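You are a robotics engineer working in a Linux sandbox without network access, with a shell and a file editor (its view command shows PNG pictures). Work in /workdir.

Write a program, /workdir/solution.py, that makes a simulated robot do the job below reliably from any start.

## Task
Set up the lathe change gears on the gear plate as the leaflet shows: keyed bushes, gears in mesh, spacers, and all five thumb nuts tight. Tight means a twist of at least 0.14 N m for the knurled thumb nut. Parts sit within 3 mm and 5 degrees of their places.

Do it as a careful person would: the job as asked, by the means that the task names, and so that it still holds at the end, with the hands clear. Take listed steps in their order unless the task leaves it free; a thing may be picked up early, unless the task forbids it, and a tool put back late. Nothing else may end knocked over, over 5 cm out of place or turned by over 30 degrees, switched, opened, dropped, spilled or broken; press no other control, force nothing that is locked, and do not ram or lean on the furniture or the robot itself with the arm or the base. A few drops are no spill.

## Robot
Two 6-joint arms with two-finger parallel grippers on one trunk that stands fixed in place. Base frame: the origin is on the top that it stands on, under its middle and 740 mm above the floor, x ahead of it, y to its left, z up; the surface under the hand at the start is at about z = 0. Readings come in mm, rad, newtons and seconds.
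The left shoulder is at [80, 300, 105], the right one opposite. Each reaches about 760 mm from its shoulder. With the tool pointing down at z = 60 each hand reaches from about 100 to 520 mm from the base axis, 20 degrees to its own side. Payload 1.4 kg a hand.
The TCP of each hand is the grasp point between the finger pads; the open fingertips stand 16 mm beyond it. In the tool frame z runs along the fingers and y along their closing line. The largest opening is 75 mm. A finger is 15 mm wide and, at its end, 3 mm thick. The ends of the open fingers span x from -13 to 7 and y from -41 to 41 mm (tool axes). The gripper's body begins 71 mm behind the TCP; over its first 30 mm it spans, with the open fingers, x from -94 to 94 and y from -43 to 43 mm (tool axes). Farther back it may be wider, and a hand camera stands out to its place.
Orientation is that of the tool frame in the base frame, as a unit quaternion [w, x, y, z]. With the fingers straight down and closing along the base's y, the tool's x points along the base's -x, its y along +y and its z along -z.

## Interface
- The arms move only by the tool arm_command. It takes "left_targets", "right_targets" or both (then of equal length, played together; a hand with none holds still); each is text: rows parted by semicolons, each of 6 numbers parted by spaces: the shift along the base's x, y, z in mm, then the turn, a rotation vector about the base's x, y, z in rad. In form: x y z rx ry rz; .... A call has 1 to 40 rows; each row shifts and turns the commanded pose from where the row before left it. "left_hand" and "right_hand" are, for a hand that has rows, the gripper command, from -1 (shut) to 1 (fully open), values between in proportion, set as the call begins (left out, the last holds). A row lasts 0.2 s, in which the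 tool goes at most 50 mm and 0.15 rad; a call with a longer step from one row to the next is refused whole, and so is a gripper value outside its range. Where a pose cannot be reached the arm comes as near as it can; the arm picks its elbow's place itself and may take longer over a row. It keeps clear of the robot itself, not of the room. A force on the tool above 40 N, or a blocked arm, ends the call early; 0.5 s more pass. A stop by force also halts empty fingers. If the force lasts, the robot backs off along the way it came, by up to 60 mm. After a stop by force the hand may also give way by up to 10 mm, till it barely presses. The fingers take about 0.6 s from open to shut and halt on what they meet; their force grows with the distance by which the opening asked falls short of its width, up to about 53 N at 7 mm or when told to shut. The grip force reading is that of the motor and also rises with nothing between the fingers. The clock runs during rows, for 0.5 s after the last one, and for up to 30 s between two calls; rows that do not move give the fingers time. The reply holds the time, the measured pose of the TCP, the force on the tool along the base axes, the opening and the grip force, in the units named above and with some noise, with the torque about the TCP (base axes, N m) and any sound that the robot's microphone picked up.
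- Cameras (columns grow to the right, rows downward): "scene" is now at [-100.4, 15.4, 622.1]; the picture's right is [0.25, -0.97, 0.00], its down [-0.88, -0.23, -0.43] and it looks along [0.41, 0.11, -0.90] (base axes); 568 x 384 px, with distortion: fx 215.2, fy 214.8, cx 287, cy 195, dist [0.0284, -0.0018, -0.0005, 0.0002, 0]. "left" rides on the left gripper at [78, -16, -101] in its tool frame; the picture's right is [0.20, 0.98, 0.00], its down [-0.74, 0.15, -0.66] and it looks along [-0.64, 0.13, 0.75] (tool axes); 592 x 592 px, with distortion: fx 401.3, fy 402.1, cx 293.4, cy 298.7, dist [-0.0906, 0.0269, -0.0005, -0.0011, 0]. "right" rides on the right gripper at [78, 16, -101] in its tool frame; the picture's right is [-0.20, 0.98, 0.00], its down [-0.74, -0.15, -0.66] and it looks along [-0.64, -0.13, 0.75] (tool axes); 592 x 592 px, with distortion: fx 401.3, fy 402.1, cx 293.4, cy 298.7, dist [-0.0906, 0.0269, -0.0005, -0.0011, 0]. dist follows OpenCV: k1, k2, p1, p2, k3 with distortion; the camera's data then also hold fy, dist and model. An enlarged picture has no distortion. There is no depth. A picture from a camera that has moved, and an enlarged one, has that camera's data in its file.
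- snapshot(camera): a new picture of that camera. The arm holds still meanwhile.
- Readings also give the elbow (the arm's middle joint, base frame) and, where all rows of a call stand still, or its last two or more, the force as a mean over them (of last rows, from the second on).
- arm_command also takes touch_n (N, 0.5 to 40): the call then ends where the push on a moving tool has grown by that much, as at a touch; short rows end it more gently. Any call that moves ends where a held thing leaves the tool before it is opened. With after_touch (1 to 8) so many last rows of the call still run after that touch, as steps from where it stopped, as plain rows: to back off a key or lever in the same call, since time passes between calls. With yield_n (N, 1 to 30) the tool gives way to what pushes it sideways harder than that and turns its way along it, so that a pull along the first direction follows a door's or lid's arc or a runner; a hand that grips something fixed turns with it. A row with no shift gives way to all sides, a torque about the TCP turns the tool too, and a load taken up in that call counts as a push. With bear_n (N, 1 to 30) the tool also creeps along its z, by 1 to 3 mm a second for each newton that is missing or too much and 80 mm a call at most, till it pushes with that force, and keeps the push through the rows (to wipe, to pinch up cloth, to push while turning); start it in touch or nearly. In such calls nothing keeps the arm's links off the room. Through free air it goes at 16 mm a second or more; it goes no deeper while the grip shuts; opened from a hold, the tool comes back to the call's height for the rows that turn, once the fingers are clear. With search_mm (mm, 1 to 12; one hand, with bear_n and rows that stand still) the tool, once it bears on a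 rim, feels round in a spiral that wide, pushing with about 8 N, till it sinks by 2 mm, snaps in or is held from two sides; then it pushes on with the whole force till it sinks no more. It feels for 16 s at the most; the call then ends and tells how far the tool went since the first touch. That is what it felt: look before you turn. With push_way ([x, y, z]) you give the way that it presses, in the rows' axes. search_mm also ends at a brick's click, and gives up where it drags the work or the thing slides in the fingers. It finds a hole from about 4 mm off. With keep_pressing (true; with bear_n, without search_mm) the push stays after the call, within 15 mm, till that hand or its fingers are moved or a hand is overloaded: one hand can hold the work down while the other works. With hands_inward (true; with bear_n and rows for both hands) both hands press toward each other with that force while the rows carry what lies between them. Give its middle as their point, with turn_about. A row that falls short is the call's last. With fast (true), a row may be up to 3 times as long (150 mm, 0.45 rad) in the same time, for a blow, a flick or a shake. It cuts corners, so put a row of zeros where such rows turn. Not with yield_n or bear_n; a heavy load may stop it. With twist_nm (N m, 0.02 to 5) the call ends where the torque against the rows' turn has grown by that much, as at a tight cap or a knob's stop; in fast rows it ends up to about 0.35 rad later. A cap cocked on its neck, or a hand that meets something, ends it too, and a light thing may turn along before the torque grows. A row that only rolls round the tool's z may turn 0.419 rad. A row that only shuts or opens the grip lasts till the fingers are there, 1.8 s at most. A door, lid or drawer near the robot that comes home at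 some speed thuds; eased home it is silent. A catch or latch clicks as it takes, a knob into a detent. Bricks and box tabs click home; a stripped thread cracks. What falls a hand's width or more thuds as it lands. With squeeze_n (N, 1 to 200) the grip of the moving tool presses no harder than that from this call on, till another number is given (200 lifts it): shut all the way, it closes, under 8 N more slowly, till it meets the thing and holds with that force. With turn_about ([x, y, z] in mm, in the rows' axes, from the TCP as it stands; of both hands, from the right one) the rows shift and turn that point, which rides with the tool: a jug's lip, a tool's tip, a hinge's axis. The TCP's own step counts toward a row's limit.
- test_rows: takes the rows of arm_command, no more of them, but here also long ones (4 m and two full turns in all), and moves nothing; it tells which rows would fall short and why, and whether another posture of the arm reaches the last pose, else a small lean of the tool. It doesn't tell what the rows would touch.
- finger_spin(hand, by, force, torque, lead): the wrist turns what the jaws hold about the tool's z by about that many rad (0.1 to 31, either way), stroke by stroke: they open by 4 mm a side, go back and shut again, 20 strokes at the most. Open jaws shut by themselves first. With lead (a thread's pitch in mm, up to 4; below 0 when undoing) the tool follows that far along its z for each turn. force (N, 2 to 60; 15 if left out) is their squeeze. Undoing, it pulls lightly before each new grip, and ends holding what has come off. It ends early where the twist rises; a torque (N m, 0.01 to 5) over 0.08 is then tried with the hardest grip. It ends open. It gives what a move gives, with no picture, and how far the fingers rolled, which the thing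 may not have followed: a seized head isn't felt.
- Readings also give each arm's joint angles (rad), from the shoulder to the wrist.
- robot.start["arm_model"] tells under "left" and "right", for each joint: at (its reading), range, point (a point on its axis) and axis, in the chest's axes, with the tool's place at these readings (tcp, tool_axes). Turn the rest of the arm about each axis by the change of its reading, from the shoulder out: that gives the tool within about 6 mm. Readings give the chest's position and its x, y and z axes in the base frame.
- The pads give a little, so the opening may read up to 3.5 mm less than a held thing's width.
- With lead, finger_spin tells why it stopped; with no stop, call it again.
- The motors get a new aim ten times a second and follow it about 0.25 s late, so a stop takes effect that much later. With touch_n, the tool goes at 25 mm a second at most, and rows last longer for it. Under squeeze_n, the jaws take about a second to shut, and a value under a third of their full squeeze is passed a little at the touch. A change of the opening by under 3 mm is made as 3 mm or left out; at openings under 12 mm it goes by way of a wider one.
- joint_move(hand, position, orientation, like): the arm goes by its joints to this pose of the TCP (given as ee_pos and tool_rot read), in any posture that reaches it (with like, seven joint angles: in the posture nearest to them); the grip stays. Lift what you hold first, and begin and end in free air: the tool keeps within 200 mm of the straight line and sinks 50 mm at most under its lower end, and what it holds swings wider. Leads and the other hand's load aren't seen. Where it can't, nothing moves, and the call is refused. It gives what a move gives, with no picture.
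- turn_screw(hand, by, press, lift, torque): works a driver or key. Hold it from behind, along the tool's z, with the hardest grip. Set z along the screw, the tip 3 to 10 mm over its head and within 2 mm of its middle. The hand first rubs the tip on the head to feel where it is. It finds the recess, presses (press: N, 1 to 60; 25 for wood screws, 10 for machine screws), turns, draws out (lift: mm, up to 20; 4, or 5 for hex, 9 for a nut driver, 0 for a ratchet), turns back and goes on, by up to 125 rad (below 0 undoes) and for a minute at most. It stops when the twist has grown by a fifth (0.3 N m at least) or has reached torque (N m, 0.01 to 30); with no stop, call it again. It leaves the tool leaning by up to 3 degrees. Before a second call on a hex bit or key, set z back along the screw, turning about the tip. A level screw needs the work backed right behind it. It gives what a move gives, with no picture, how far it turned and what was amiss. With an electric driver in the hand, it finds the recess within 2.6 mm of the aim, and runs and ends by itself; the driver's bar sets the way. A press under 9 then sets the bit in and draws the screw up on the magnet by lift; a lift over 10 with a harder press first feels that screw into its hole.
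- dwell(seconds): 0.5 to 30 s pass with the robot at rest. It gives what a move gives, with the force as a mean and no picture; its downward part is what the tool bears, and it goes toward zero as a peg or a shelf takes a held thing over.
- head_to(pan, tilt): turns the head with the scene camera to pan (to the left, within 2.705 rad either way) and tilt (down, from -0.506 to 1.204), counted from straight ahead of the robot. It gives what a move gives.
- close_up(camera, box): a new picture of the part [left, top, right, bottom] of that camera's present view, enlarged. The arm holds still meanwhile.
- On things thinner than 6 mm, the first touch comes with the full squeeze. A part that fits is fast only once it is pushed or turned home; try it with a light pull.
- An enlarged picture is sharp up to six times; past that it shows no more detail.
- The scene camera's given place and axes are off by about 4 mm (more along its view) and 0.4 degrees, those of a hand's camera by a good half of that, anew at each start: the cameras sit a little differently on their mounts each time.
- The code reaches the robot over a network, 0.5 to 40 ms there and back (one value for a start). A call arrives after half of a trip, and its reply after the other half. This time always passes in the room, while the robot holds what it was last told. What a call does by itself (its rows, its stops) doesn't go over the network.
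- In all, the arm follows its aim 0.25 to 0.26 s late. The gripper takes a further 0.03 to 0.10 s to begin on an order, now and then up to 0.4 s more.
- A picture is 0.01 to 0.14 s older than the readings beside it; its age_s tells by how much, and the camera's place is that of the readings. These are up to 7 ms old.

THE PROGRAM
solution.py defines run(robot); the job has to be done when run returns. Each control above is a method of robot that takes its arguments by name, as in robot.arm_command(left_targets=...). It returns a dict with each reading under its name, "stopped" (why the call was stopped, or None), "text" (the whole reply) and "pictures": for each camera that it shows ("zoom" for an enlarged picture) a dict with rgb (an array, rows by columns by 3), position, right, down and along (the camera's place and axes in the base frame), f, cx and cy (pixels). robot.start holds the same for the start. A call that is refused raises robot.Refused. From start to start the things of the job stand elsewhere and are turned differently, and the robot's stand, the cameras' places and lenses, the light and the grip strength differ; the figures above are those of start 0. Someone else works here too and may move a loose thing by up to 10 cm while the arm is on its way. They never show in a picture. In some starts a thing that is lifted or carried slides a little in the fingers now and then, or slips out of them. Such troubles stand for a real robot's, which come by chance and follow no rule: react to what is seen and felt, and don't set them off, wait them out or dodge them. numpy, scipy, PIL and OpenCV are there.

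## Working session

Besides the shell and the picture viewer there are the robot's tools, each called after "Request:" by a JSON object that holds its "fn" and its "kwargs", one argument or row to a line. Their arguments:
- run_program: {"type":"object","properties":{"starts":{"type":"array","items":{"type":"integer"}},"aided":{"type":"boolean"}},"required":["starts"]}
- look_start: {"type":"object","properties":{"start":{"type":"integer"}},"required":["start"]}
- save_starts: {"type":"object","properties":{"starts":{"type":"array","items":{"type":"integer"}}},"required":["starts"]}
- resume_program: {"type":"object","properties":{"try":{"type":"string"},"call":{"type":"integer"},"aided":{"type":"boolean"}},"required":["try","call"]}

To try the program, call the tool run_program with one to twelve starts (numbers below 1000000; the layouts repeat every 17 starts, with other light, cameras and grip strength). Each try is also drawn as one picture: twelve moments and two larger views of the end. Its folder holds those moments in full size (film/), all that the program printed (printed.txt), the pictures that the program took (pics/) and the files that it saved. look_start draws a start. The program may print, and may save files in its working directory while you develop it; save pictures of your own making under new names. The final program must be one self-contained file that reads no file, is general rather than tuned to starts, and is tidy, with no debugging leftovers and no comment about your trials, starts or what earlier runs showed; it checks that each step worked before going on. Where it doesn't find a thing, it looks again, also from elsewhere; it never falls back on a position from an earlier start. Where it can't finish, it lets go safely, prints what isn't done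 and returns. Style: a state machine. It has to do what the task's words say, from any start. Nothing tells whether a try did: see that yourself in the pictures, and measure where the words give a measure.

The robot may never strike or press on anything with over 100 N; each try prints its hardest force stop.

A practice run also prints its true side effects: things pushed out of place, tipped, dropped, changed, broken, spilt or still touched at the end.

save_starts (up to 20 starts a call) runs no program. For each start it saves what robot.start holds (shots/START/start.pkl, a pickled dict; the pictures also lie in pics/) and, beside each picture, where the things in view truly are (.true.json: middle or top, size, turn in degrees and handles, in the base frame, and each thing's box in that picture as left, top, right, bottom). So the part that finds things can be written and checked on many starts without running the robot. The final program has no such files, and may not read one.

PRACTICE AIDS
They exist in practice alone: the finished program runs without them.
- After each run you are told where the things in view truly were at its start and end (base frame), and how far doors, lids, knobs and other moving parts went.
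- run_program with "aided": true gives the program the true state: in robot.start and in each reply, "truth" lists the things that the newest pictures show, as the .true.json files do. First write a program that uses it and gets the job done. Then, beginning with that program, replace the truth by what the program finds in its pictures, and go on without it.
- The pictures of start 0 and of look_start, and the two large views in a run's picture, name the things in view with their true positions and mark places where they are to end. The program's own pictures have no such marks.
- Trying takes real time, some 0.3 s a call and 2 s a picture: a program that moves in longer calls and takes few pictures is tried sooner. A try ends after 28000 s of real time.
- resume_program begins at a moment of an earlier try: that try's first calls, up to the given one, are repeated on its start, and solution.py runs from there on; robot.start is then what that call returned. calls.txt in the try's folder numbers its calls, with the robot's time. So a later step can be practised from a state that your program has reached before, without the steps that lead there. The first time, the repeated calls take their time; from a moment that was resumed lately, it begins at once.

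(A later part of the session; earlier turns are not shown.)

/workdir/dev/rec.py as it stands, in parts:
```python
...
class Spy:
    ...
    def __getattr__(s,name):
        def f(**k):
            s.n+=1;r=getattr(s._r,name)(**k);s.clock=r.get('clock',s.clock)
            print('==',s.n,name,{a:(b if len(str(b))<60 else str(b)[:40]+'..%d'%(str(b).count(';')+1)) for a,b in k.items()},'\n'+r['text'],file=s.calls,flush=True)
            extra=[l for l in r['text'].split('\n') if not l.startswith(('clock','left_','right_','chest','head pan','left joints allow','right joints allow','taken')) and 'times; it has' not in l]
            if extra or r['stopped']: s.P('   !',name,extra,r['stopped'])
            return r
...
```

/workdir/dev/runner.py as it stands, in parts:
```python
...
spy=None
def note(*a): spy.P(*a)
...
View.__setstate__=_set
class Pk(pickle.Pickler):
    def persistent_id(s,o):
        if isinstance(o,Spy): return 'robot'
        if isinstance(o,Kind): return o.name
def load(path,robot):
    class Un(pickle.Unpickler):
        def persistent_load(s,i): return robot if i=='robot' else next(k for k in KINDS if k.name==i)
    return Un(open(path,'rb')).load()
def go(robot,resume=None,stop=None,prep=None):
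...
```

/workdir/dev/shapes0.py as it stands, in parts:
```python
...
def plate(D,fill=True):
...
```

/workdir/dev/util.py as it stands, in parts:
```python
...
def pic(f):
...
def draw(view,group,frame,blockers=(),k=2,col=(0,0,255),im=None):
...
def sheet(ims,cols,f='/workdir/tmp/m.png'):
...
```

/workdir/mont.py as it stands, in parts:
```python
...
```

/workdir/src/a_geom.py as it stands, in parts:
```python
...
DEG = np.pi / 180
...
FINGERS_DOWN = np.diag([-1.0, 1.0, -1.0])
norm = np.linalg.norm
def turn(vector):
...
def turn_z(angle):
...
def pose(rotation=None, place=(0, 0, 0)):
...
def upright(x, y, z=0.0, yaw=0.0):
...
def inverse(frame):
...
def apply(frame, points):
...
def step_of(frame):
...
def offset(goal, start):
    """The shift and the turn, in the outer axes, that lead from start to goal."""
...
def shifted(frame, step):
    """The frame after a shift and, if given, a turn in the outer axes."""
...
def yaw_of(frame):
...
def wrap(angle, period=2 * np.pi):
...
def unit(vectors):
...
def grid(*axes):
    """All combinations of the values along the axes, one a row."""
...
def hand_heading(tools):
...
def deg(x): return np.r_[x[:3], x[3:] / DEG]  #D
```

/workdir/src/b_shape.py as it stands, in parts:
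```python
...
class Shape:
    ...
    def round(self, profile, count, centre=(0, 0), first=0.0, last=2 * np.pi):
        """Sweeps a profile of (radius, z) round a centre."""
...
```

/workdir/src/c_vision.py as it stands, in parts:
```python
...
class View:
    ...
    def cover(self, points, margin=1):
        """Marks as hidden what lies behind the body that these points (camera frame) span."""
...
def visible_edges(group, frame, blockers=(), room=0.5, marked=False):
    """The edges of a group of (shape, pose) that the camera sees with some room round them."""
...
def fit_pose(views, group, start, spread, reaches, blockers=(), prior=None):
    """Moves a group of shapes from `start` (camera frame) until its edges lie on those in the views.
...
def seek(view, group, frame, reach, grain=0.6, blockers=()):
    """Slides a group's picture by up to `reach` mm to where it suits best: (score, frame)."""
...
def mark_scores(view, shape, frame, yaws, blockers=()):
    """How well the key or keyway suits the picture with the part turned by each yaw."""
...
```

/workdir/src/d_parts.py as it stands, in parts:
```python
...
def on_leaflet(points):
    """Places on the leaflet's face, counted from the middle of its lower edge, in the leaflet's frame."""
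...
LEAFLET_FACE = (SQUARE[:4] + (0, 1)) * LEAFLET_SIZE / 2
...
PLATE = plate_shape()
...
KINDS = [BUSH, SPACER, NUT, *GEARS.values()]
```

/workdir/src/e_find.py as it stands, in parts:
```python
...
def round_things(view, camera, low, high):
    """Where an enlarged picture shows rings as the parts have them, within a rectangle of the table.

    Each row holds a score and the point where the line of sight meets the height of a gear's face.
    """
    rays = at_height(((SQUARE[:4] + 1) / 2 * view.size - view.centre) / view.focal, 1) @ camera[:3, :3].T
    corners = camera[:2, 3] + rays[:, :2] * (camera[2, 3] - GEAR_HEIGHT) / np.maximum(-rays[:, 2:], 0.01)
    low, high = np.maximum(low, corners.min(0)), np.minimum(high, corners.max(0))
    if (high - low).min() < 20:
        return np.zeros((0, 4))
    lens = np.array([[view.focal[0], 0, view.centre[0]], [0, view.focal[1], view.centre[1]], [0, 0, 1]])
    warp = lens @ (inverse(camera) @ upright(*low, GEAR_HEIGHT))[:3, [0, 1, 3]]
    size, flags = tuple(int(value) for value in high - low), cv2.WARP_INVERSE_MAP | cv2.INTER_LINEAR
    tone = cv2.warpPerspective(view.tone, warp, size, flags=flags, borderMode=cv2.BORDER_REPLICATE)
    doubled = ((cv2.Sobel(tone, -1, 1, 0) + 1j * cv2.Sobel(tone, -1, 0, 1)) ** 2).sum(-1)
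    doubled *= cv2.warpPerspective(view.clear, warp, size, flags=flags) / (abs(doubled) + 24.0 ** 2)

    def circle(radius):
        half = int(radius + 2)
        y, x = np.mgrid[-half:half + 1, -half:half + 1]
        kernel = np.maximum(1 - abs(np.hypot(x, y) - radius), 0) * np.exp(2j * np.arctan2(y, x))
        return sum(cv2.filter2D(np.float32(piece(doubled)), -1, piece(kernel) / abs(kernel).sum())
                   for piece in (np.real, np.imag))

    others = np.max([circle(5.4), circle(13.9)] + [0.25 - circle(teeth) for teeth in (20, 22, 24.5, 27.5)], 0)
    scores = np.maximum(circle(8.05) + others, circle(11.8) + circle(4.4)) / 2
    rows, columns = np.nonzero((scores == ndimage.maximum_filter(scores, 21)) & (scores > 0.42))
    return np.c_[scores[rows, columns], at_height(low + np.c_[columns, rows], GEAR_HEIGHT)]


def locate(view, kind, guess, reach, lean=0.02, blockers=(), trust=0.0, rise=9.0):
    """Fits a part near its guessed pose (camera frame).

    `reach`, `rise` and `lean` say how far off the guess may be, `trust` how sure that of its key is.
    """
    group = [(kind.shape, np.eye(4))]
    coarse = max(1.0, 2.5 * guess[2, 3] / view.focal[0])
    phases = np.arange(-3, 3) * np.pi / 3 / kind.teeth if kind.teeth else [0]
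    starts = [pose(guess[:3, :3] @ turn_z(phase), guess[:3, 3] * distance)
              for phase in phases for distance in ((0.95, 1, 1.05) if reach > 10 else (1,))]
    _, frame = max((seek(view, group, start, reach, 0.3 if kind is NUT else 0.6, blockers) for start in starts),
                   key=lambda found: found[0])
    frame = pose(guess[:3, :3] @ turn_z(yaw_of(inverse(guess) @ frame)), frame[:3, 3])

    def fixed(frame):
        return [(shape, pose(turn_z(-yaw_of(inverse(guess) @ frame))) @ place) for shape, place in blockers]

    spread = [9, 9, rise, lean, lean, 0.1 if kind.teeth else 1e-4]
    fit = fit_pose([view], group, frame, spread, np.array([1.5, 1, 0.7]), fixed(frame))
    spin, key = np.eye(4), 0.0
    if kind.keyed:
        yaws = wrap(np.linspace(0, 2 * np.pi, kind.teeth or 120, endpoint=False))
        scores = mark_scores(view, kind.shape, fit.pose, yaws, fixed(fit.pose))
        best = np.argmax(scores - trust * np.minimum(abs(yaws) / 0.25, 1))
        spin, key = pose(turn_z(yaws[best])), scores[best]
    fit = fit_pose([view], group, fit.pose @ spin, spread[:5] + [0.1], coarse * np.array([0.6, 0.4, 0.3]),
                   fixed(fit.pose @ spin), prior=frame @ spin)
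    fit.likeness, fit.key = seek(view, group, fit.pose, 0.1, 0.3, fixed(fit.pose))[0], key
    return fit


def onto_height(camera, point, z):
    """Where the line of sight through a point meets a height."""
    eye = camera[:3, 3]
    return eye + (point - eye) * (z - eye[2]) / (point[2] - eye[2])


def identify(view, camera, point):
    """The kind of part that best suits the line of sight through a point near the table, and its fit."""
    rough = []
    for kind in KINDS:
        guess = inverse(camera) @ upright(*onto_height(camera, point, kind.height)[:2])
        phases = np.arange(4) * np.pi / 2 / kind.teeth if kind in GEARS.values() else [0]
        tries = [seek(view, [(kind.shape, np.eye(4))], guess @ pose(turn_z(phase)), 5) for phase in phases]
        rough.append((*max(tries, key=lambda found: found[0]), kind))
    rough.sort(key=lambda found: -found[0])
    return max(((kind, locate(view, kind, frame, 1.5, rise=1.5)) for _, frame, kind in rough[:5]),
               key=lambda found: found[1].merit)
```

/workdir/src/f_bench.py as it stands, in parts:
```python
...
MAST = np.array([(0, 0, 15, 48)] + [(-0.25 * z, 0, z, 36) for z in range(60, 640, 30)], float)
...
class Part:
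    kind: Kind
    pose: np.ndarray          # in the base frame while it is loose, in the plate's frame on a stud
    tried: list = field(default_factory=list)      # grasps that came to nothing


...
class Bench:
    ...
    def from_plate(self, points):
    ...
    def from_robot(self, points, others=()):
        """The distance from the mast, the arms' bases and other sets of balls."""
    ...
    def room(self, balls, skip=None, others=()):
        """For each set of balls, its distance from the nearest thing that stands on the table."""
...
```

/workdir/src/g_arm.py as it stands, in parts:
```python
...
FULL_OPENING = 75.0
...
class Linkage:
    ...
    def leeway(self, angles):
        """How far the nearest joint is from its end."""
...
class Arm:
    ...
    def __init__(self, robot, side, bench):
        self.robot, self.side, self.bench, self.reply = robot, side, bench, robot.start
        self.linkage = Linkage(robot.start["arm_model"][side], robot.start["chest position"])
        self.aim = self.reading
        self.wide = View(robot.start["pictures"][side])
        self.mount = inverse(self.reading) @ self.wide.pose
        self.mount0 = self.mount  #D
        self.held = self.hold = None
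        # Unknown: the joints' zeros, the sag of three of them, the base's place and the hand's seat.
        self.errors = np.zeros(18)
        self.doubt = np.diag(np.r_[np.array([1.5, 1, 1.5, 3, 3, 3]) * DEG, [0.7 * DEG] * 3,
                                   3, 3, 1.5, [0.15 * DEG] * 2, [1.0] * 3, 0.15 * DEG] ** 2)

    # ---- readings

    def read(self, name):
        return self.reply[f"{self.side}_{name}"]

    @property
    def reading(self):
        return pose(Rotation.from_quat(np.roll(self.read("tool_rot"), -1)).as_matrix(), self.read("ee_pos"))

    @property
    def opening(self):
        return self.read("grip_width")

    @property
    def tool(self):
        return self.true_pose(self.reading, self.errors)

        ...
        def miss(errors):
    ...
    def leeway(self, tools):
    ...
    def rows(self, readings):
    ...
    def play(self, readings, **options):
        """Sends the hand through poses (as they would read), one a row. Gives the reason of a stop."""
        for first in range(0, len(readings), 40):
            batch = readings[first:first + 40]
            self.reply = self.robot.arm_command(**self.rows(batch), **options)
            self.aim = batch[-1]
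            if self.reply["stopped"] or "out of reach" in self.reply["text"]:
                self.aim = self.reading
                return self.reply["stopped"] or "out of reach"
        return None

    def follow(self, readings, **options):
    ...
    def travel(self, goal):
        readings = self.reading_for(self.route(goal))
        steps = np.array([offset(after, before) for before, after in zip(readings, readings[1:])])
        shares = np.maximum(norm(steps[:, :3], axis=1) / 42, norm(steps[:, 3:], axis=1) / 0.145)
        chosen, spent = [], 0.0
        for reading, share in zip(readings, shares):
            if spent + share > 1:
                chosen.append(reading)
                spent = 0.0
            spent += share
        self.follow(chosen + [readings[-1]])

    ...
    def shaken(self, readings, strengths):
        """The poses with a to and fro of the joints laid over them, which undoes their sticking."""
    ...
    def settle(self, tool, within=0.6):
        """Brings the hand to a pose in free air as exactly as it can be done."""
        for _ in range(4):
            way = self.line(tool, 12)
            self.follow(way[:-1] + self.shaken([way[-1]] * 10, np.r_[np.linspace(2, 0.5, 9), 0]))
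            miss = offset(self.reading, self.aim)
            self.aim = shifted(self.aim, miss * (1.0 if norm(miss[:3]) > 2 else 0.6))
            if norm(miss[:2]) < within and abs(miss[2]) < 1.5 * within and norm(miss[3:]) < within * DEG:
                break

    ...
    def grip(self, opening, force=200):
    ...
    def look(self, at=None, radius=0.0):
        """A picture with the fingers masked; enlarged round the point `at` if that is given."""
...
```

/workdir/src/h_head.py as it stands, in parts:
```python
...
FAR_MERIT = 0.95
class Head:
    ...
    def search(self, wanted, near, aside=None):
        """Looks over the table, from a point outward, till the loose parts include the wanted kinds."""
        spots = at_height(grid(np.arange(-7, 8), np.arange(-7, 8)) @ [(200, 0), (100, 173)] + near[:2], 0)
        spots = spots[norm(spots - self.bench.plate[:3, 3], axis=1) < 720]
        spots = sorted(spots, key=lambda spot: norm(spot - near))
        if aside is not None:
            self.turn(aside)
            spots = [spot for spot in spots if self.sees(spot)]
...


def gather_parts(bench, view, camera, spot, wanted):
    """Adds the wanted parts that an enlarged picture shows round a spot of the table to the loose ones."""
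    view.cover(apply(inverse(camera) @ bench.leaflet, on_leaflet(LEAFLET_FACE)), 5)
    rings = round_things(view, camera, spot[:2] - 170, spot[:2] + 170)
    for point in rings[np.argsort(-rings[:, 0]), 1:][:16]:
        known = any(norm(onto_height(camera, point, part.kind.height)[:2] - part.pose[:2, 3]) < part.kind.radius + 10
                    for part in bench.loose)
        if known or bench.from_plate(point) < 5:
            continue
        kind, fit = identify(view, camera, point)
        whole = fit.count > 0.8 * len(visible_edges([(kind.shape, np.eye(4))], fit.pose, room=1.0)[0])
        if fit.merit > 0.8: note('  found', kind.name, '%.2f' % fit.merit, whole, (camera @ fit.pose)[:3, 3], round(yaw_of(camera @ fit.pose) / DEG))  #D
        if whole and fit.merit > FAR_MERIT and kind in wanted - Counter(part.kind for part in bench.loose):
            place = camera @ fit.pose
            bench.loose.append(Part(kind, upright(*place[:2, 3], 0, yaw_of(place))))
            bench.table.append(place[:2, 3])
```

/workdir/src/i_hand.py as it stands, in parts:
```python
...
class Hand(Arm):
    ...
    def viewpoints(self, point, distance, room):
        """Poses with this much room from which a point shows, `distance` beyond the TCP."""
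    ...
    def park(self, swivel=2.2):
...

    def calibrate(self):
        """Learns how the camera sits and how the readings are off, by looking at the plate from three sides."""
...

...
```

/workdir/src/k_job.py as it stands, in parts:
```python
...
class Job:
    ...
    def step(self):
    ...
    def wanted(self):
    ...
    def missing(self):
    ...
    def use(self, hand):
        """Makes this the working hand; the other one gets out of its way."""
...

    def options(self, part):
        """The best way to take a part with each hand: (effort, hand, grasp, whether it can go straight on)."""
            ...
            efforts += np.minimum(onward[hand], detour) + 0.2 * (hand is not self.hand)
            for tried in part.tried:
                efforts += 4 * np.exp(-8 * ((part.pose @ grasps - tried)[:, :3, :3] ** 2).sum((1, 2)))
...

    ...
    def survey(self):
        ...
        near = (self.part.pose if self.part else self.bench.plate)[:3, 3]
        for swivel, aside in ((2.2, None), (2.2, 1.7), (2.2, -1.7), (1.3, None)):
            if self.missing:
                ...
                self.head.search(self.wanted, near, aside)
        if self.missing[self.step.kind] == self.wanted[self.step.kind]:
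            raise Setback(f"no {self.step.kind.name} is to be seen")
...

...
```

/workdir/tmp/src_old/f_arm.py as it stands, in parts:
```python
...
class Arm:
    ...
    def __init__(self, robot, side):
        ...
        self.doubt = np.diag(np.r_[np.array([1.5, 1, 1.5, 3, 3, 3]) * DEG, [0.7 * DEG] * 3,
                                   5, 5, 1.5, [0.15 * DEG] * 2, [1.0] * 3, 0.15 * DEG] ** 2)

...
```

```bash
cd /workdir; tail -1 runs/016_start0/log.txt; grep found runs/016_start0/log.txt | awk '{print $1,$4,$5,$6,$7,$8,$9,$10}' | tr '\n' ';' | cut -c1-2500; ls runs/016_start0/pics | grep png | sed -n '120,150p' | tr '\n' ' '; grep -n "^== 2[012][0-9] \(close\|snap\)" runs/016_start0/replies.txt | cut -c1-100; grep "^== [0-9]* \(close\|snap\)" runs/016_start0/replies.txt | awk '$2<=207' | wc -l
```

```text
[560 773s] == recover keyed bush on stud 1 t1130 c197
[16 thumb nut 1.40 True [154.12 127.04 -3.67];[16 thumb nut 1.33 True [420.8 85.79 -0.15];[16 keyed bush 1.49 True [445.71 34.58 -2.5;[16 gear 24 1.38 True [438.95 154.97 -0.84];[16 spacer 0.98 True [437.36 35.17 2.08] 15;[17 thumb nut 1.32 True [ 88.57 -21.81;[17 thumb nut 1.30 True [140.4 -72.83 -3.63];[17 spacer 1.75 True [293.57 -92.05 -0.87] -116;[17 thumb nut 1.20 True [ 324.12 -178.68;[18 spacer 1.76 True [378.33 -92.95 -1.04] 86;[18 spacer 1.75 True [ 412.49 -159.38 -1.22];[19 gear 26 1.38 True [256.59 388.04 -1.48];[20 gear 25 1.42 True [441.14 374.08 -1.61];[20 gear 28 1.37 True [542.73 388.61 -1.17];[23 gear 27 1.28 True [443.8 540.94 -2.55];[23 gear 20 1.37 True [320.98 593.35 -1.24];[24 keyed bush 1.44 True [ 293.6 -271.91;[24 keyed bush 1.45 True [ 347.27 -285.25;[24 keyed bush 1.50 True [ 387.18 -209.7;[24 spacer 1.76 True [ 412.56 -159.42 -1.26];[24 spacer 0.91 True [ 379.78 -206.02 -0.09];[24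 spacer 0.80 True [ 341.66 -281.29 -1.51];[32 keyed bush 1.54 True [ 460.48 -269.77;[32 spacer 1.75 True [ 412.58 -159.39 -1.32];[32 spacer 0.83 True [ 380.67 -206.74 -1.99];[32 spacer 0.80 True [ 340.67 -281.28 -1.01];[37 spacer 0.81 True [ 287.07 -267.25 1.36];[37 spacer 0.82 True [ 341.31 -281.08 -1.4;[53 spacer 0.80 True [ 261.46 -547.15 -0.32];[90 spacer 1.72 True [ 413.28 -159.23 -1.23];[91 spacer 1.77 True [ 413.03 -159.23 -1.03];[91 spacer 0.80 True [ 380.83 -207.59 -2.07];[91 spacer 0.80 True [ 340.13 -281.86 -0.51];[91 spacer 0.84 True [ 452.25 -266.5 -0.95];[94 spacer 0.81 True [ 340.02 -281.68 -1.04];[95 spacer 0.80 True [ 380.81 -207.54 -1.85];[95 spacer 0.83 True [ 452.21 -266.46 -1.01];[104 spacer 1.72 True [ 413.17 -159.2 -1.08];[105 spacer 1.77 True [ 413.06 -159.23 -1.06];[121 spacer 1.76 True [ 412.53 -159.53 -1.39];[121 spacer 0.86 True [ 378.87 -205.78 0.86];[126 spacer 0.93 True [ 340.62 -280.66 -0.04];[127 spacer 0.88 True [ 379.97 -206.73 -1.59];[138 spacer 0.87 True [ 277.05 -553.14 -0.51];[138 spacer 0.83 True [ 287.43 -581.02 1.8;[297 spacer 0.87 True [294.6 471.93 1.63] 108;[301 spacer 0.92 True [294.19 469.79 -0.31] -87;[322 spacer 1.73 True [ 412.82 -159.45 -1.28];[328 spacer 1.68 True [ 412.76 -159.43 -1.28];[330 spacer 1.72 True [ 412.81 -159.38 -1.29];[339 spacer 0.86 True [ 341.82 -281.15 -2.02];[340 spacer 0.85 True [ 342.65 -281.31 -1.83];[342 spacer 0.84 True [ 451.99 -265.36 -1.21];[358 spacer 0.83 True [295.46 471.41 1.36] 111;[360 spacer 0.89 True [292.7 468.9 1.2] -140;[362 spacer 0.96 True [295.04 471.13 2.06] 
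145_zoom.png 146_zoom.png 147_zoom.png 148_zoom.png 149_zoom.png 150_zoom.png 151_zoom.png 152_zoom.png 153_zoom.png 154_zoom.png 156_zoom.png 159_scene.png 160_zoom.png 161_zoom.png 162_zoom.png 163_zoom.png 165_scene.png 166_zoom.png 167_zoom.png 168_zoom.png 173_right.png 174_zoom.png 175_right.png 178_right.png 182_right.png 185_zoom.png 189_zoom.png 192_zoom.png 199_zoom.png 214_left.png 215_zoom.png 1380:== 201 close_up {'camera': 'left', 'box': [177, 101, 388, 312]} 
1428:== 204 close_up {'camera': 'left', 'box': [179, 88, 399, 307]} 
1454:== 207 close_up {'camera': 'left', 'box': [209, 143, 367, 301]} 
1612:== 215 close_up {'camera': 'left', 'box': [199, 173, 376, 349]} 
1724:== 221 close_up {'camera': 'left', 'box': [196, 166, 380, 350]} 
1726:== 222 snapshot {'camera': 'left'} 
1816:== 227 close_up {'camera': 'left', 'box': [202, 173, 373, 343]} 
1818:== 228 snapshot {'camera': 'left'} 
153
```

```bash
cd /workdir/runs/016_start0/pics; ls | grep png | sed -n '150,166p' | tr '\n' ' '; python3 /workdir/mont.py /workdir/tmp/m.png 3 0.8 192_zoom.png 199_zoom.png $(ls | grep png | sed -n '156,160p' | tail -4)
```

```text
215_zoom.png 216_left.png 219_left.png 223_left.png 226_zoom.png 229_zoom.png 233_zoom.png 242_zoom.png 249_zoom.png 250_left.png 255_zoom.png 256_left.png 259_zoom.png 260_left.png 276_zoom.png 277_left.png 281_zoom.png 
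```

View /workdir/tmp/m.png

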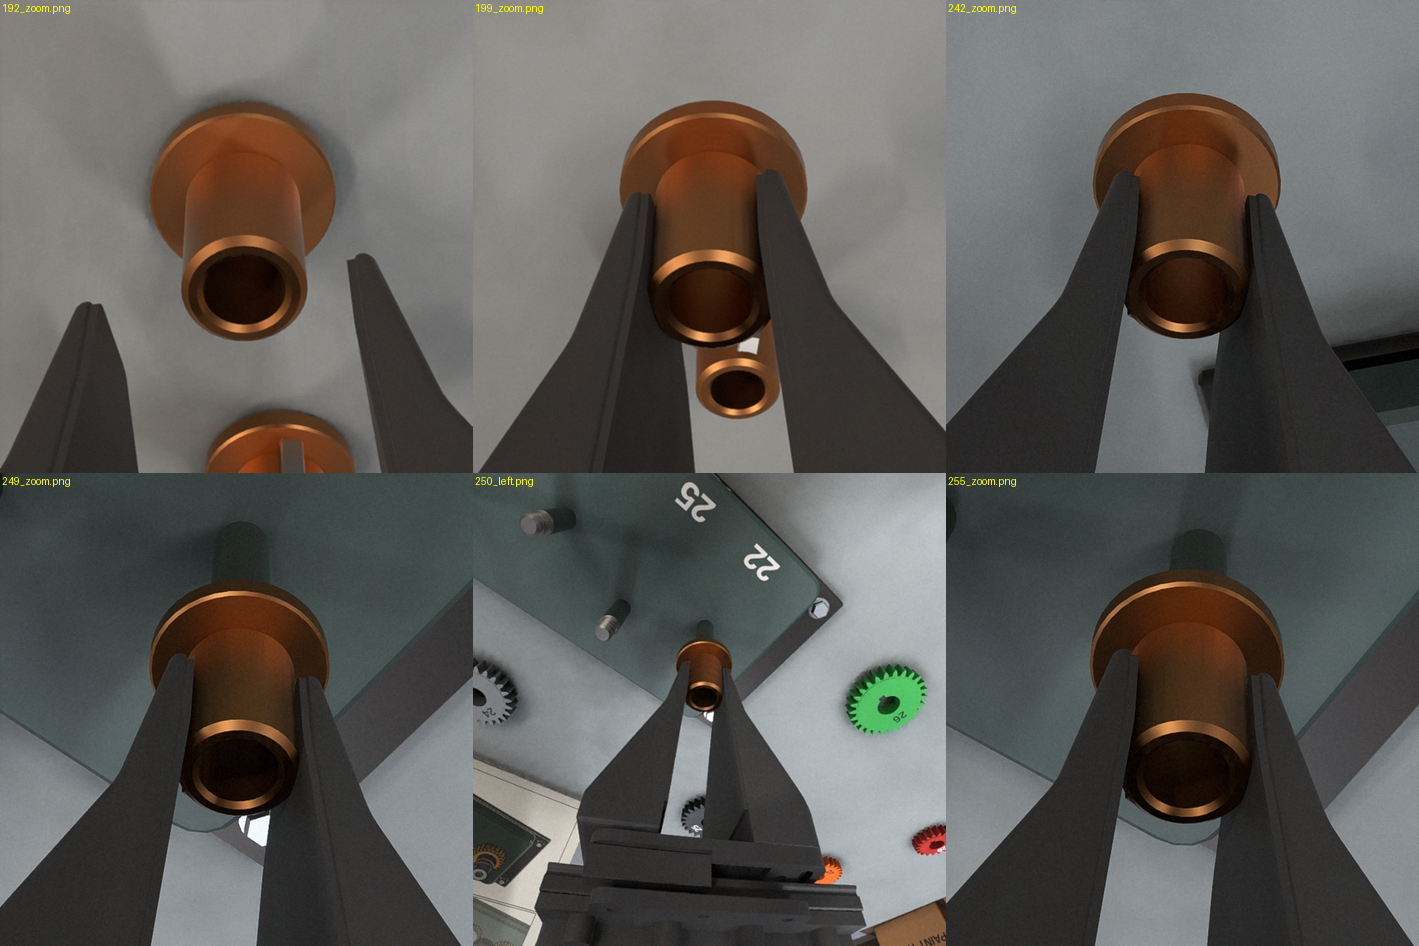

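```bash
cd /workdir; df -h . | tail -1; du -sh runs/016_start0; ls runs/016_start0/st | sort -n | tr '\n' ' '; cat > dev/p1.py <<'E'
from util import *
import a_geom
os.chdir('/workdir')
import runner
from k_job import *
class S:
    def P(s,*a): print(*a)
runner.spy=S()
class Fake:
    def __init__(s,f): s.f=f
    def close_up(s,**k): return {'pictures':{'zoom':pic(s.f)}}
r='/workdir/runs/016_start0/';fk=Fake(None)
job=runner.load(r+'st/215_put_on.pkl',fk);h=job.hand
G=[(BUSH.shape,I)];ims=[]
nom=inverse(job.grasp);H=h.hold
print('nominal',deg(step_of(pose(FINGERS_DOWN)@nom)),'held',deg(offset(pose(FINGERS_DOWN)@H,pose(FINGERS_DOWN)@nom)))
for n in ('242','249','255'):
    fk.f=r+f'pics/{n}_zoom.png';v=h.look(np.zeros(3),5)
    F0=inverse(h.mount)@H
    f=locate(v,BUSH,F0,3,.05,(),1.5)
    g=fit_pose([v],G,F0,[9,9,9,.05,.05,.1],[1,.7,.5,.3])
    for q in (f,g): print(n,'%.2f'%q.share,deg(offset(pose(FINGERS_DOWN)@h.mount@q.pose,pose(FINGERS_DOWN)@nom)),deg(np.sqrt(np.diag(np.linalg.inv(q.weight+1e-3*np.eye(6))))))
    ims+=[draw(v,G,f.pose)[100:950,250:950],draw(v,G,g.pose,col=(0,255,0))[100:950,250:950]]
sheet(ims[:1]+ims[2:4],3)
E
cd dev; python3 p1.py
```

```text
/dev/vda        252G  2.1G   80G   3% /
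120M	runs/016_start0
0_find_fixtures.pkl 1_clear_view.pkl 15_survey.pkl 151_begin_step.pkl 151_choose.pkl 163_approach.pkl 166_approach.pkl 166_choose.pkl 170_take.pkl 178_set_aside.pkl 186_choose.pkl 198_approach.pkl 201_approach.pkl 201_choose.pkl 205_take.pkl 215_put_on.pkl 287_recover.pkl 295_survey.pkl 456_begin_step.pkl 456_choose.pkl 457_approach.pkl 460_approach.pkl 460_choose.pkl 464_take.pkl 474_put_on.pkl 560_recover.pkl nominal [  1.    -0.   -24.62  -0.     0.   -30.  ] held [-2.44 -0.28  3.7   0.95 -5.83  1.23]
242 0.79 [-2.44 -0.27  3.71  1.12 -5.86  0.82] [0.06 0.06 0.22 0.11 0.16 0.92]
242 0.33 [-8.76 -1.49 11.49  0.68 -5.5   7.99] [1.11 0.64 2.32 0.31 0.48 5.2 ]
249 0.54 [ 3.4   0.92 -4.66  2.07 -5.57  6.53] [0.08 0.06 0.21 0.12 0.15 0.63]
249 0.78 [ 0.07  0.42 -1.96  1.88 -2.89  7.99] [0.07 0.05 0.19 0.1  0.16 0.54]
255 0.77 [ 0.11  0.45 -1.98  1.88 -2.98  7.95] [0.06 0.05 0.18 0.1  0.16 0.58]
255 0.81 [-3.57 -0.49  5.5   1.09 -6.45  2.12] [0.42 0.34 1.03 0.17 0.23 3.11]
```

View /workdir/tmp/m.png

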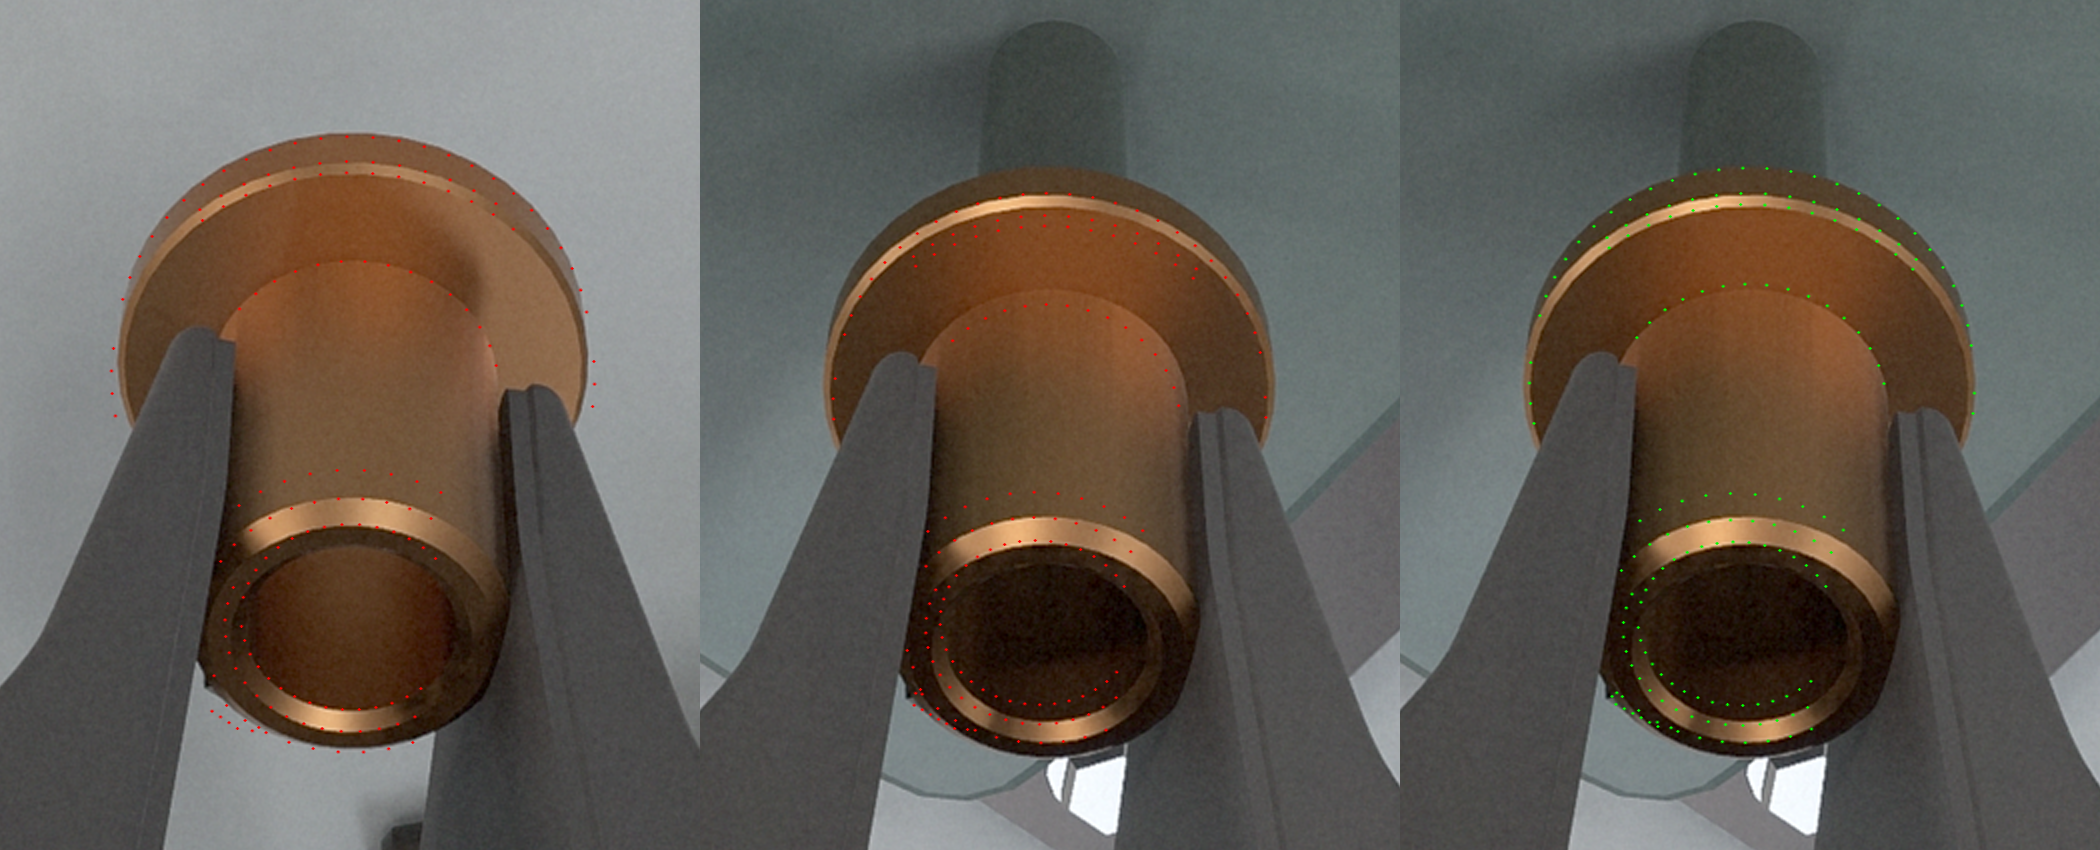

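```bash
cd /workdir/dev; sed -n '1,15p' p1.py > p2.py; cat >> p2.py <<'E'
D=pose(FINGERS_DOWN)
for n in ('242','249'):
    fk.f=r+f'pics/{n}_zoom.png';v=h.look(np.zeros(3),5)
    F0=inverse(h.mount)@nom
    for grain in (.6,.3):
        t=time.time();R=[]
        for d in (.94,.97,1,1.03,1.06):
            R.append([seek(v,G,pose(turn([a,0,0])@F0[:3,:3],F0[:3,3]*d),4,grain) for a in np.arange(-6,7)*.025])
        print(np.array([[x[0] for x in q] for q in R]),time.time()-t)
    A=sorted(sum(R,[]),key=lambda x:-x[0])[:3]
    for s,F in A:
        q=fit_pose([v],G,F,[9,9,9,.05,.05,.001],[.6,.4,.3])
        print(n,'%.2f %.2f %.2f'%(s,q.share,seek(v,G,q.pose,.1,.3)[0]),deg(offset(D@h.mount@q.pose,D@nom)))
E
python3 p2.py
```

```text
[[0.28 0.29 0.29 0.3  0.31 0.29 0.3  0.28 0.27 0.26 0.24 0.23 0.21]
 [0.29 0.32 0.33 0.34 0.36 0.35 0.34 0.32 0.3  0.3  0.3  0.26 0.26]
 [0.28 0.3  0.32 0.34 0.37 0.38 0.39 0.37 0.36 0.33 0.33 0.3  0.3 ]
 [0.28 0.29 0.31 0.33 0.37 0.38 0.4  0.4  0.39 0.38 0.37 0.35 0.32]
 [0.28 0.29 0.29 0.3  0.32 0.35 0.39 0.39 0.4  0.39 0.37 0.37 0.35]] 0.17338037490844727
[[0.34 0.35 0.35 0.39 0.36 0.3  0.31 0.29 0.27 0.24 0.22 0.21 0.2 ]
 [0.32 0.4  0.42 0.39 0.42 0.4  0.36 0.36 0.34 0.31 0.29 0.28 0.28]
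 [0.33 0.32 0.37 0.39 0.43 0.47 0.48 0.42 0.4  0.38 0.36 0.34 0.33]
 [0.3  0.31 0.3  0.34 0.37 0.37 0.42 0.44 0.4  0.41 0.42 0.4  0.38]
 [0.25 0.27 0.28 0.29 0.3  0.34 0.35 0.38 0.41 0.39 0.35 0.35 0.35]] 0.20018339157104492
242 0.48 0.96 0.50 [-0.94  0.01 -0.63  0.07 -0.34  0.07]
242 0.47 0.96 0.50 [-0.94  0.01 -0.63  0.07 -0.34  0.07]
242 0.44 0.96 0.50 [-0.94  0.01 -0.63  0.06 -0.34 -0.  ]
[[0.32 0.33 0.34 0.35 0.36 0.35 0.33 0.32 0.3  0.28 0.28 0.26 0.26]
 [0.34 0.35 0.37 0.39 0.41 0.41 0.41 0.4  0.38 0.35 0.34 0.33 0.33]
 [0.33 0.35 0.37 0.4  0.43 0.45 0.46 0.44 0.43 0.42 0.41 0.38 0.38]
 [0.32 0.35 0.37 0.39 0.42 0.45 0.47 0.47 0.47 0.46 0.47 0.44 0.43]
 [0.27 0.31 0.33 0.35 0.37 0.41 0.45 0.46 0.47 0.47 0.46 0.45 0.44]] 0.1705007553100586
[[0.38 0.38 0.37 0.4  0.38 0.34 0.34 0.31 0.28 0.25 0.24 0.23 0.22]
 [0.39 0.45 0.46 0.44 0.46 0.44 0.41 0.42 0.39 0.36 0.34 0.32 0.3 ]
 [0.37 0.37 0.42 0.44 0.46 0.51 0.52 0.47 0.44 0.43 0.41 0.4  0.38]
 [0.33 0.34 0.34 0.4  0.42 0.42 0.46 0.48 0.45 0.47 0.48 0.47 0.43]
 [0.29 0.31 0.33 0.33 0.35 0.38 0.38 0.42 0.44 0.43 0.41 0.43 0.41]] 0.1948413848876953
249 0.52 0.96 0.54 [-0.91  0.02 -0.79  0.04 -0.18  0.07]
249 0.51 0.95 0.54 [-0.9   0.01 -0.8   0.03 -0.18  0.07]
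249 0.48 0.88 0.49 [-0.15  0.16 -3.59 -0.67  4.32 -0.  ]
```

```bash
cd /workdir; python3 - <<'E'
s=open('src/e_find.py').read()
a=s.index('def locate');b=s.index('def onto_height')
s=s[:a]+'''def locate(view, kind, guess, reach, lean=0.02, blockers=(), trust=0.0, rise=9.0):
    """Fits a part near its guessed pose (camera frame); the blockers' poses are counted from that one.

    `reach`, `rise` and `lean` say how far off the guess may be, `trust` how sure that of its key is.
    """
    group = [(kind.shape, np.eye(4))]
    reaches = np.array([0.7, 0.5, 0.3]) * max(1.0, 2.5 * guess[2, 3] / view.focal[0])

    def blocking(frame):
        return [(shape, pose(turn_z(-yaw_of(inverse(guess) @ frame))) @ place) for shape, place in blockers]

    def steps(limit, spacing):
        return spacing * np.arange(-round(limit / spacing), round(limit / spacing) + 1)

    def best_starts(phases, pitches):
        found = []
        for phase, pitch, farther in grid(phases, pitches, steps(min(reach, rise), 0.025 * guess[2, 3])):
            start = shifted(guess @ pose(turn_z(phase)), np.r_[farther * unit(guess[:3, 3]), pitch, 0, 0])
            found.append((*seek(view, group, start, reach, 0.3, blocking(start)), phase))
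        return sorted(found, key=lambda entry: -entry[0])[:4]

    def refined(start, spin):
        fit = fit_pose([view], group, start, [9, 9, rise, lean, lean, spin], reaches, blocking(start),
                       prior=pose(guess @ pose(turn_z(yaw_of(inverse(guess) @ start))), start[:3, 3]))
        fit.likeness = seek(view, group, fit.pose, 0.1, 0.3, blocking(start))[0]
        return fit

    phase = best_starts(np.arange(-3, 3) * np.pi / 3 / kind.teeth, [0])[0][2] if kind.teeth else 0
    fit = max((refined(start, 0.1 if kind.teeth else 1e-4) for _, start, _ in best_starts([phase], steps(1.5 * lean, 0.04))),
              key=lambda fit: fit.merit)
    if kind.keyed:
        yaws = wrap(np.linspace(0, 2 * np.pi, kind.teeth or 120, endpoint=False))
        scores = mark_scores(view, kind.shape, fit.pose, yaws, blocking(fit.pose))
        best = np.argmax(scores - trust * np.minimum(abs(yaws) / 0.25, 1))
        fit = refined(fit.pose @ pose(turn_z(yaws[best])), 0.1)
        fit.key = scores[best]
    return fit


'''+s[b:]
s=s.replace('''    return max(((kind, locate(view, kind, frame, 1.5, rise=1.5)) for _, frame, kind in rough[:5]),
               key=lambda found: found[1].merit)''','''    likely = rough[:1] + [found for found in rough[1:5] if found[0] > 0.22]
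    return max(((kind, locate(view, kind, frame, 1.5, 0.01, rise=1.5)) for _, frame, kind in likely),
               key=lambda found: found[1].merit)''').replace("(scores > 0.42)","(scores > 0.47)")
open('src/e_find.py','w').write(s)

s=open('src/h_head.py').read()
a=s.index('def gather_parts')
s=s[:a]+'''def gather_parts(bench, view, camera, spot, wanted):
    """Adds the wanted parts that an enlarged picture shows round a spot of the table to the loose ones."""
    view.cover(apply(inverse(camera) @ bench.leaflet, on_leaflet(LEAFLET_FACE)), 5)
    rings = round_things(view, camera, spot[:2] - 170, spot[:2] + 170)
    for point in rings[np.argsort(-rings[:, 0]), 1:][:20]:
        if bench.room(np.r_[point, 10][None]) < 0 and bench.from_robot(point) > 10:
            continue
        kind, fit = identify(view, camera, point)
        place = camera @ fit.pose
        whole = fit.count > 0.8 * len(visible_edges([(kind.shape, np.eye(4))], fit.pose, room=1.0)[0])
        if fit.merit > 0.85: note('  found', kind.name, '%.2f' % fit.merit, whole, place[:3, 3], round(yaw_of(place) / DEG))  #D
        if whole and fit.merit > FAR_MERIT:
            bench.loose.append(Part(kind, upright(*place[:2, 3], 0, yaw_of(place)), fit.merit))
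            bench.table.append(place[:2, 3])
            alike = [part for part in bench.loose if part.kind is kind]
            if len(alike) > wanted[kind]:
                bench.loose.remove(min(alike, key=lambda part: part.merit))
'''
s=s.replace("        if bench.room(np.r_[point, 10][None]) < 0 and bench.from_robot(point) > 10:\n","""        taken = any(norm(point[:2] - part.pose[:2, 3]) < part.kind.radius + 11 for part in bench.loose)
        if taken or bench.from_plate(point) < 5:
""")
s=s.replace("axis=1) < 720]","axis=1) < 640]")
open('src/h_head.py','w').write(s)
s=open('src/f_bench.py').read()
s=s.replace("    tried: list","    merit: float = 2.0        # how well it suited the picture in which it was found\n    tried: list")
open('src/f_bench.py','w').write(s)

s=open('src/g_arm.py').read()
s=s.replace('''        self.robot, self.side, self.bench, self.reply = robot, side, bench, robot.start
''','''        self.robot, self.side, self.bench = robot, side, bench
''').replace('''        self.aim = self.reading
        self.wide =''','''        self.hear(robot.start)
        self.aim = self.reading
        self.wide =''').replace("        self.mount = inverse(self.reading) @ self.wide.pose\n        self.mount0 = self.mount  #D\n","        self.mount = self.given_mount = inverse(self.reading) @ self.wide.pose\n")
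s=s.replace('''    @property
    def reading(self):
        return pose(Rotation.from_quat(np.roll(self.read("tool_rot"), -1)).as_matrix(), self.read("ee_pos"))
''','''    def hear(self, reply):
        self.reply = reply
        self.reading = pose(Rotation.from_quat(np.roll(self.read("tool_rot"), -1)).as_matrix(), self.read("ee_pos"))
''').replace("self.reply = self.robot.arm_command(**self.rows(batch), **options)","self.hear(self.robot.arm_command(**self.rows(batch), **options))")
import re
s=re.sub(r"        if abs\(deg\(offset\(view.pose.*#D\n","        self.reading = view.pose @ inverse(self.given_mount)\n",s)
s=s.replace("3, 3, 1.5, [0.15 * DEG] * 2","5, 5, 1.5, [0.15 * DEG] * 2")
s=s.replace("""            self.aim = shifted(self.aim, miss * (1.0""","""            note('   settle', deg(miss))  #D
            self.aim = shifted(self.aim, miss * (1.0""").replace("abs(miss[2]) < 1.5 * within","abs(miss[2]) < 2 * within")
open('src/g_arm.py','w').write(s)
s=open('dev/runner.py').read()
s=s.replace("class Pk(","""import i_hand,zlib
_loc=i_hand.locate
def _locate(view,kind,guess,*a,**k):
    fit=_loc(view,kind,guess,*a,**k)
    if isinstance(spy,Spy):
        with open('locates.pkl','ab') as f: Pk(f).dump((spy.n,spy.pics,zlib.compress(view.clear.tobytes()),kind,guess,a,k,fit))
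    return fit
i_hand.locate=_locate
SHAPES=[PLATE]+[k.shape for k in KINDS]
class Pk(""").replace("""return o.name
""","""return o.name
        if isinstance(o,Shape): return SHAPES.index(o)
""").replace("""def load(path,robot):
    class Un(pickle.Unpickler):
        def persistent_load(s,i): return robot if i=='robot' else next(k for k in KINDS if k.name==i)
    return Un(open(path,'rb')).load()""","""def load(path,robot):
    class Un(pickle.Unpickler):
        def persistent_load(s,i): return robot if i=='robot' else SHAPES[i] if isinstance(i,int) else next(k for k in KINDS if k.name==i)
    return Un(open(path,'rb') if isinstance(path,str) else path).load()""")
open('dev/runner.py','w').write(s)
s=open('dev/rec.py').read()
s=s.replace("s.n=0;","s.n=0;s.pics=0;").replace("s.n+=1;","s.n+=1;s.pics+=name in('snapshot','close_up');").replace("'taken'))","'taken','every row is in'))")
open('dev/rec.py','w').write(s)
E
grep "picture pose" runs/016_start0/log.txt | tail -22 | cut -c1-100; cat runs/016_start0/pics/249_zoom.json; grep -A8 "^== 220" runs/016_start0/replies.txt | cut -c1-150; python3 -c "
import pickle;s=pickle.load(open('/workdir/shots/0/start.pkl','rb'));print(s['left_tool_rot'],s['left_ee_pos'],{k:v for k,v in s['pictures']['left'].items() if k!='rgb'})"
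```

```text
[483 603s]   picture pose differs [ 0.03 -0.36 -0.2   0.05  0.19 -0.05]
[484 603s]   picture pose differs [ 0.03 -0.36 -0.2   0.05  0.19 -0.05]
[486 606s]   picture pose differs [-0.39 -0.22  0.36 -0.01  0.12  0.02]
[487 606s]   picture pose differs [-0.39 -0.22  0.36 -0.01  0.12  0.02]
[498 638s]   picture pose differs [-0.38 -0.43 -0.09  0.05  0.16 -0.04]
[499 638s]   picture pose differs [-0.38 -0.43 -0.09  0.05  0.16 -0.05]
[501 640s]   picture pose differs [-0.34 -0.2   0.14 -0.06  0.13  0.05]
[502 640s]   picture pose differs [-0.34 -0.2   0.14 -0.06  0.13  0.05]
[505 646s]   picture pose differs [-0.55 -0.4  -0.26  0.02  0.14 -0.03]
[506 646s]   picture pose differs [-0.45 -0.3  -0.26  0.02  0.14 -0.03]
[517 677s]   picture pose differs [-0.44  0.    0.14 -0.11  0.27  0.07]
[518 677s]   picture pose differs [-0.44  0.    0.14 -0.11  0.29  0.08]
[520 680s]   picture pose differs [-0.85  0.03 -0.07 -0.2   0.14  0.01]
[521 680s]   picture pose differs [-0.75  0.13 -0.07 -0.19  0.2   0.06]
[525 688s]   picture pose differs [-0.54 -0.16  0.05 -0.15  0.22  0.01]
[526 688s]   picture pose differs [-0.54 -0.16  0.05 -0.15  0.22  0.01]
[539 725s]   picture pose differs [-0.66 -0.15 -0.09 -0.06  0.2  -0.03]
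[540 725s]   picture pose differs [-0.66  0.05  0.01 -0.06  0.25  0.  ]
[542 728s]   picture pose differs [-0.63 -0.39 -0.08  0.    0.17  0.03]
[543 728s]   picture pose differs [-0.63 -0.39 -0.08  0.    0.17  0.03]
[548 738s]   picture pose differs [-0.28 -0.24  0.09 -0.06  0.18  0.04]
[549 738s]   picture pose differs [-0.28 -0.24  0.09 -0.06  0.18  0.04]
{"position": [249.7, 208.8, 196.9], "right": [-0.6474, 0.762, 0.0143], "down": [0.6435, 0.5365, 0.5461], "along": [0.4083, 0.3627, -0.8376], "f": 1273.1, "cx": 313.0, "cy": 427.2, "age_s": 0.042}== 220 arm_command {'left_targets': '3.27887 -0.78980 -1.07874 0.01939 0.0178..10'} 
clock: 258.5
left_ee_pos: [298.3, 253.2, 87.0]
left_tool_rot: [-0.066, -0.247, 0.967, -0.023]
left_wrist_force: [-1.4, 1.0, -1.1]
left_moment: [-0.01, -0.03, -0.02]
left_grip_width: 14.3
left_grasp_force: 53.3
left_joint angles: [0.044, 0.14, 0.0, 1.861, 1.255, 1.489, 0.541]
[-0.011, -0.001, 1.0, -0.003] [395.7, 295.0, 109.0] {'position': array([319.7, 278.7, 210.5]), 'right': array([-0.205 ,  0.9788, -0.0055]), 'down': array([0.7518, 0.161 , 0.6395]), 'along': array([ 0.6268,  0.127 , -0.7688]), 'f': 401.3, 'cx': 293.4, 'cy': 298.7, 'fy': 402.1, 'dist': array([-0.0906,  0.0269, -0.0005, -0.0011,  0.    ]), 'model': 'radial', 'age_s': 0.037}
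```

```bash
cd /workdir; python3 - <<'E'
s=open('src/g_arm.py').read()
s=s.replace("        self.reading = view.pose @ inverse(self.given_mount)\n","        note('   picture', deg(offset(view.pose @ inverse(self.given_mount), self.reading)))  #D\n")
s=s.replace("        self.mount = self.given_mount = inverse(self.reading) @ self.wide.pose\n","        self.mount = inverse(self.reading) @ self.wide.pose\n        self.given_mount = self.mount  #D\n")
s=s.replace("self.shaken([way[-1]] * 10, np.r_[np.linspace(2, 0.5, 9), 0])","self.shaken([way[-1]] * 11, np.r_[np.linspace(2, 0.5, 8), 0, 0, 0])")
s=s.replace("self.follow(chosen + [readings[-1]])","self.follow(chosen + [readings[-1]] * 3)")
open('src/g_arm.py','w').write(s)
s=open('src/k_job.py').read()
a=s.index("        for swivel, aside in");b=s.index("        if self.missing[self.step.kind]")
s=s[:a]+'''        for aside in (None, 1.7, -1.7):
            if self.missing:
                for hand in self.hands:
                    hand.park(2.2 if aside is None else 1.5)
                self.head.search(self.wanted, near, aside)
            if aside is None:
                self.look_behind()
'''+s[b:]
s=s.replace('''    def options(self, part):''','''    def look_behind(self):
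        """Looks with the hands where the arms and the mast hide the table from the head."""
        for hand in sorted(self.hands, key=lambda hand: norm(hand.linkage.base - self.bench.plate[:2, 3])):
            base = np.r_[hand.linkage.base, 0]
            away = unit(base - MAST[-1, :3] * (0.7, 1, 0))
            for spot in (base + 150 * away, base + 330 * away, base * (0, 0.2, 0) - (100, 0, 0)):
                if self.missing:
                    self.use(hand)
                    hand.search(self.wanted, spot)

    def options(self, part):''')
s=s.replace("""            for tried in part.tried:""","""            efforts += 0.4 * (part.kind is BUSH) * np.cos(hand_heading(grasps))
            for tried in part.tried:""")
open('src/k_job.py','w').write(s)
s=open('src/i_hand.py').read()
s=s.replace('''    def calibrate(self):''','''    def search(self, wanted, spot):
        """Looks for parts round a spot of the table."""
        tools = self.viewpoints(spot, 170, 25)
        if len(tools):
            self.travel(tools[np.argmax(self.leeway(tools) - 3 * tools[:, 2, 2])])
            self.grip(FULL_OPENING)
            gather_parts(self.bench, self.look(spot, 160), self.camera, spot, wanted)

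    def calibrate(self):''')
open('src/i_hand.py','w').write(s)
E
cat > solution.py <<'E'
import sys; sys.path[:0]=['/workdir/dev']
import runner
def run(robot):
    runner.go(robot,stop=lambda j:j.setbacks>=1 or len(j.steps)<13)
E
cat > lg <<'E'
#!/bin/bash
# lg run [from] [count]
grep -v "found\|  picture\|  settle" /workdir/runs/$1/log.txt | sed 's/  */ /g; s/\[ /[/g; s/keyed //; s/thumb //' | awk -v a=${2:-0} '{n=substr($1,2)+0; if(n>=a||substr($1,1,1)!="[")print}' | cut -c1-160 | head -${3:-60}
E
chmod +x lg
```

```text
(no output)
```

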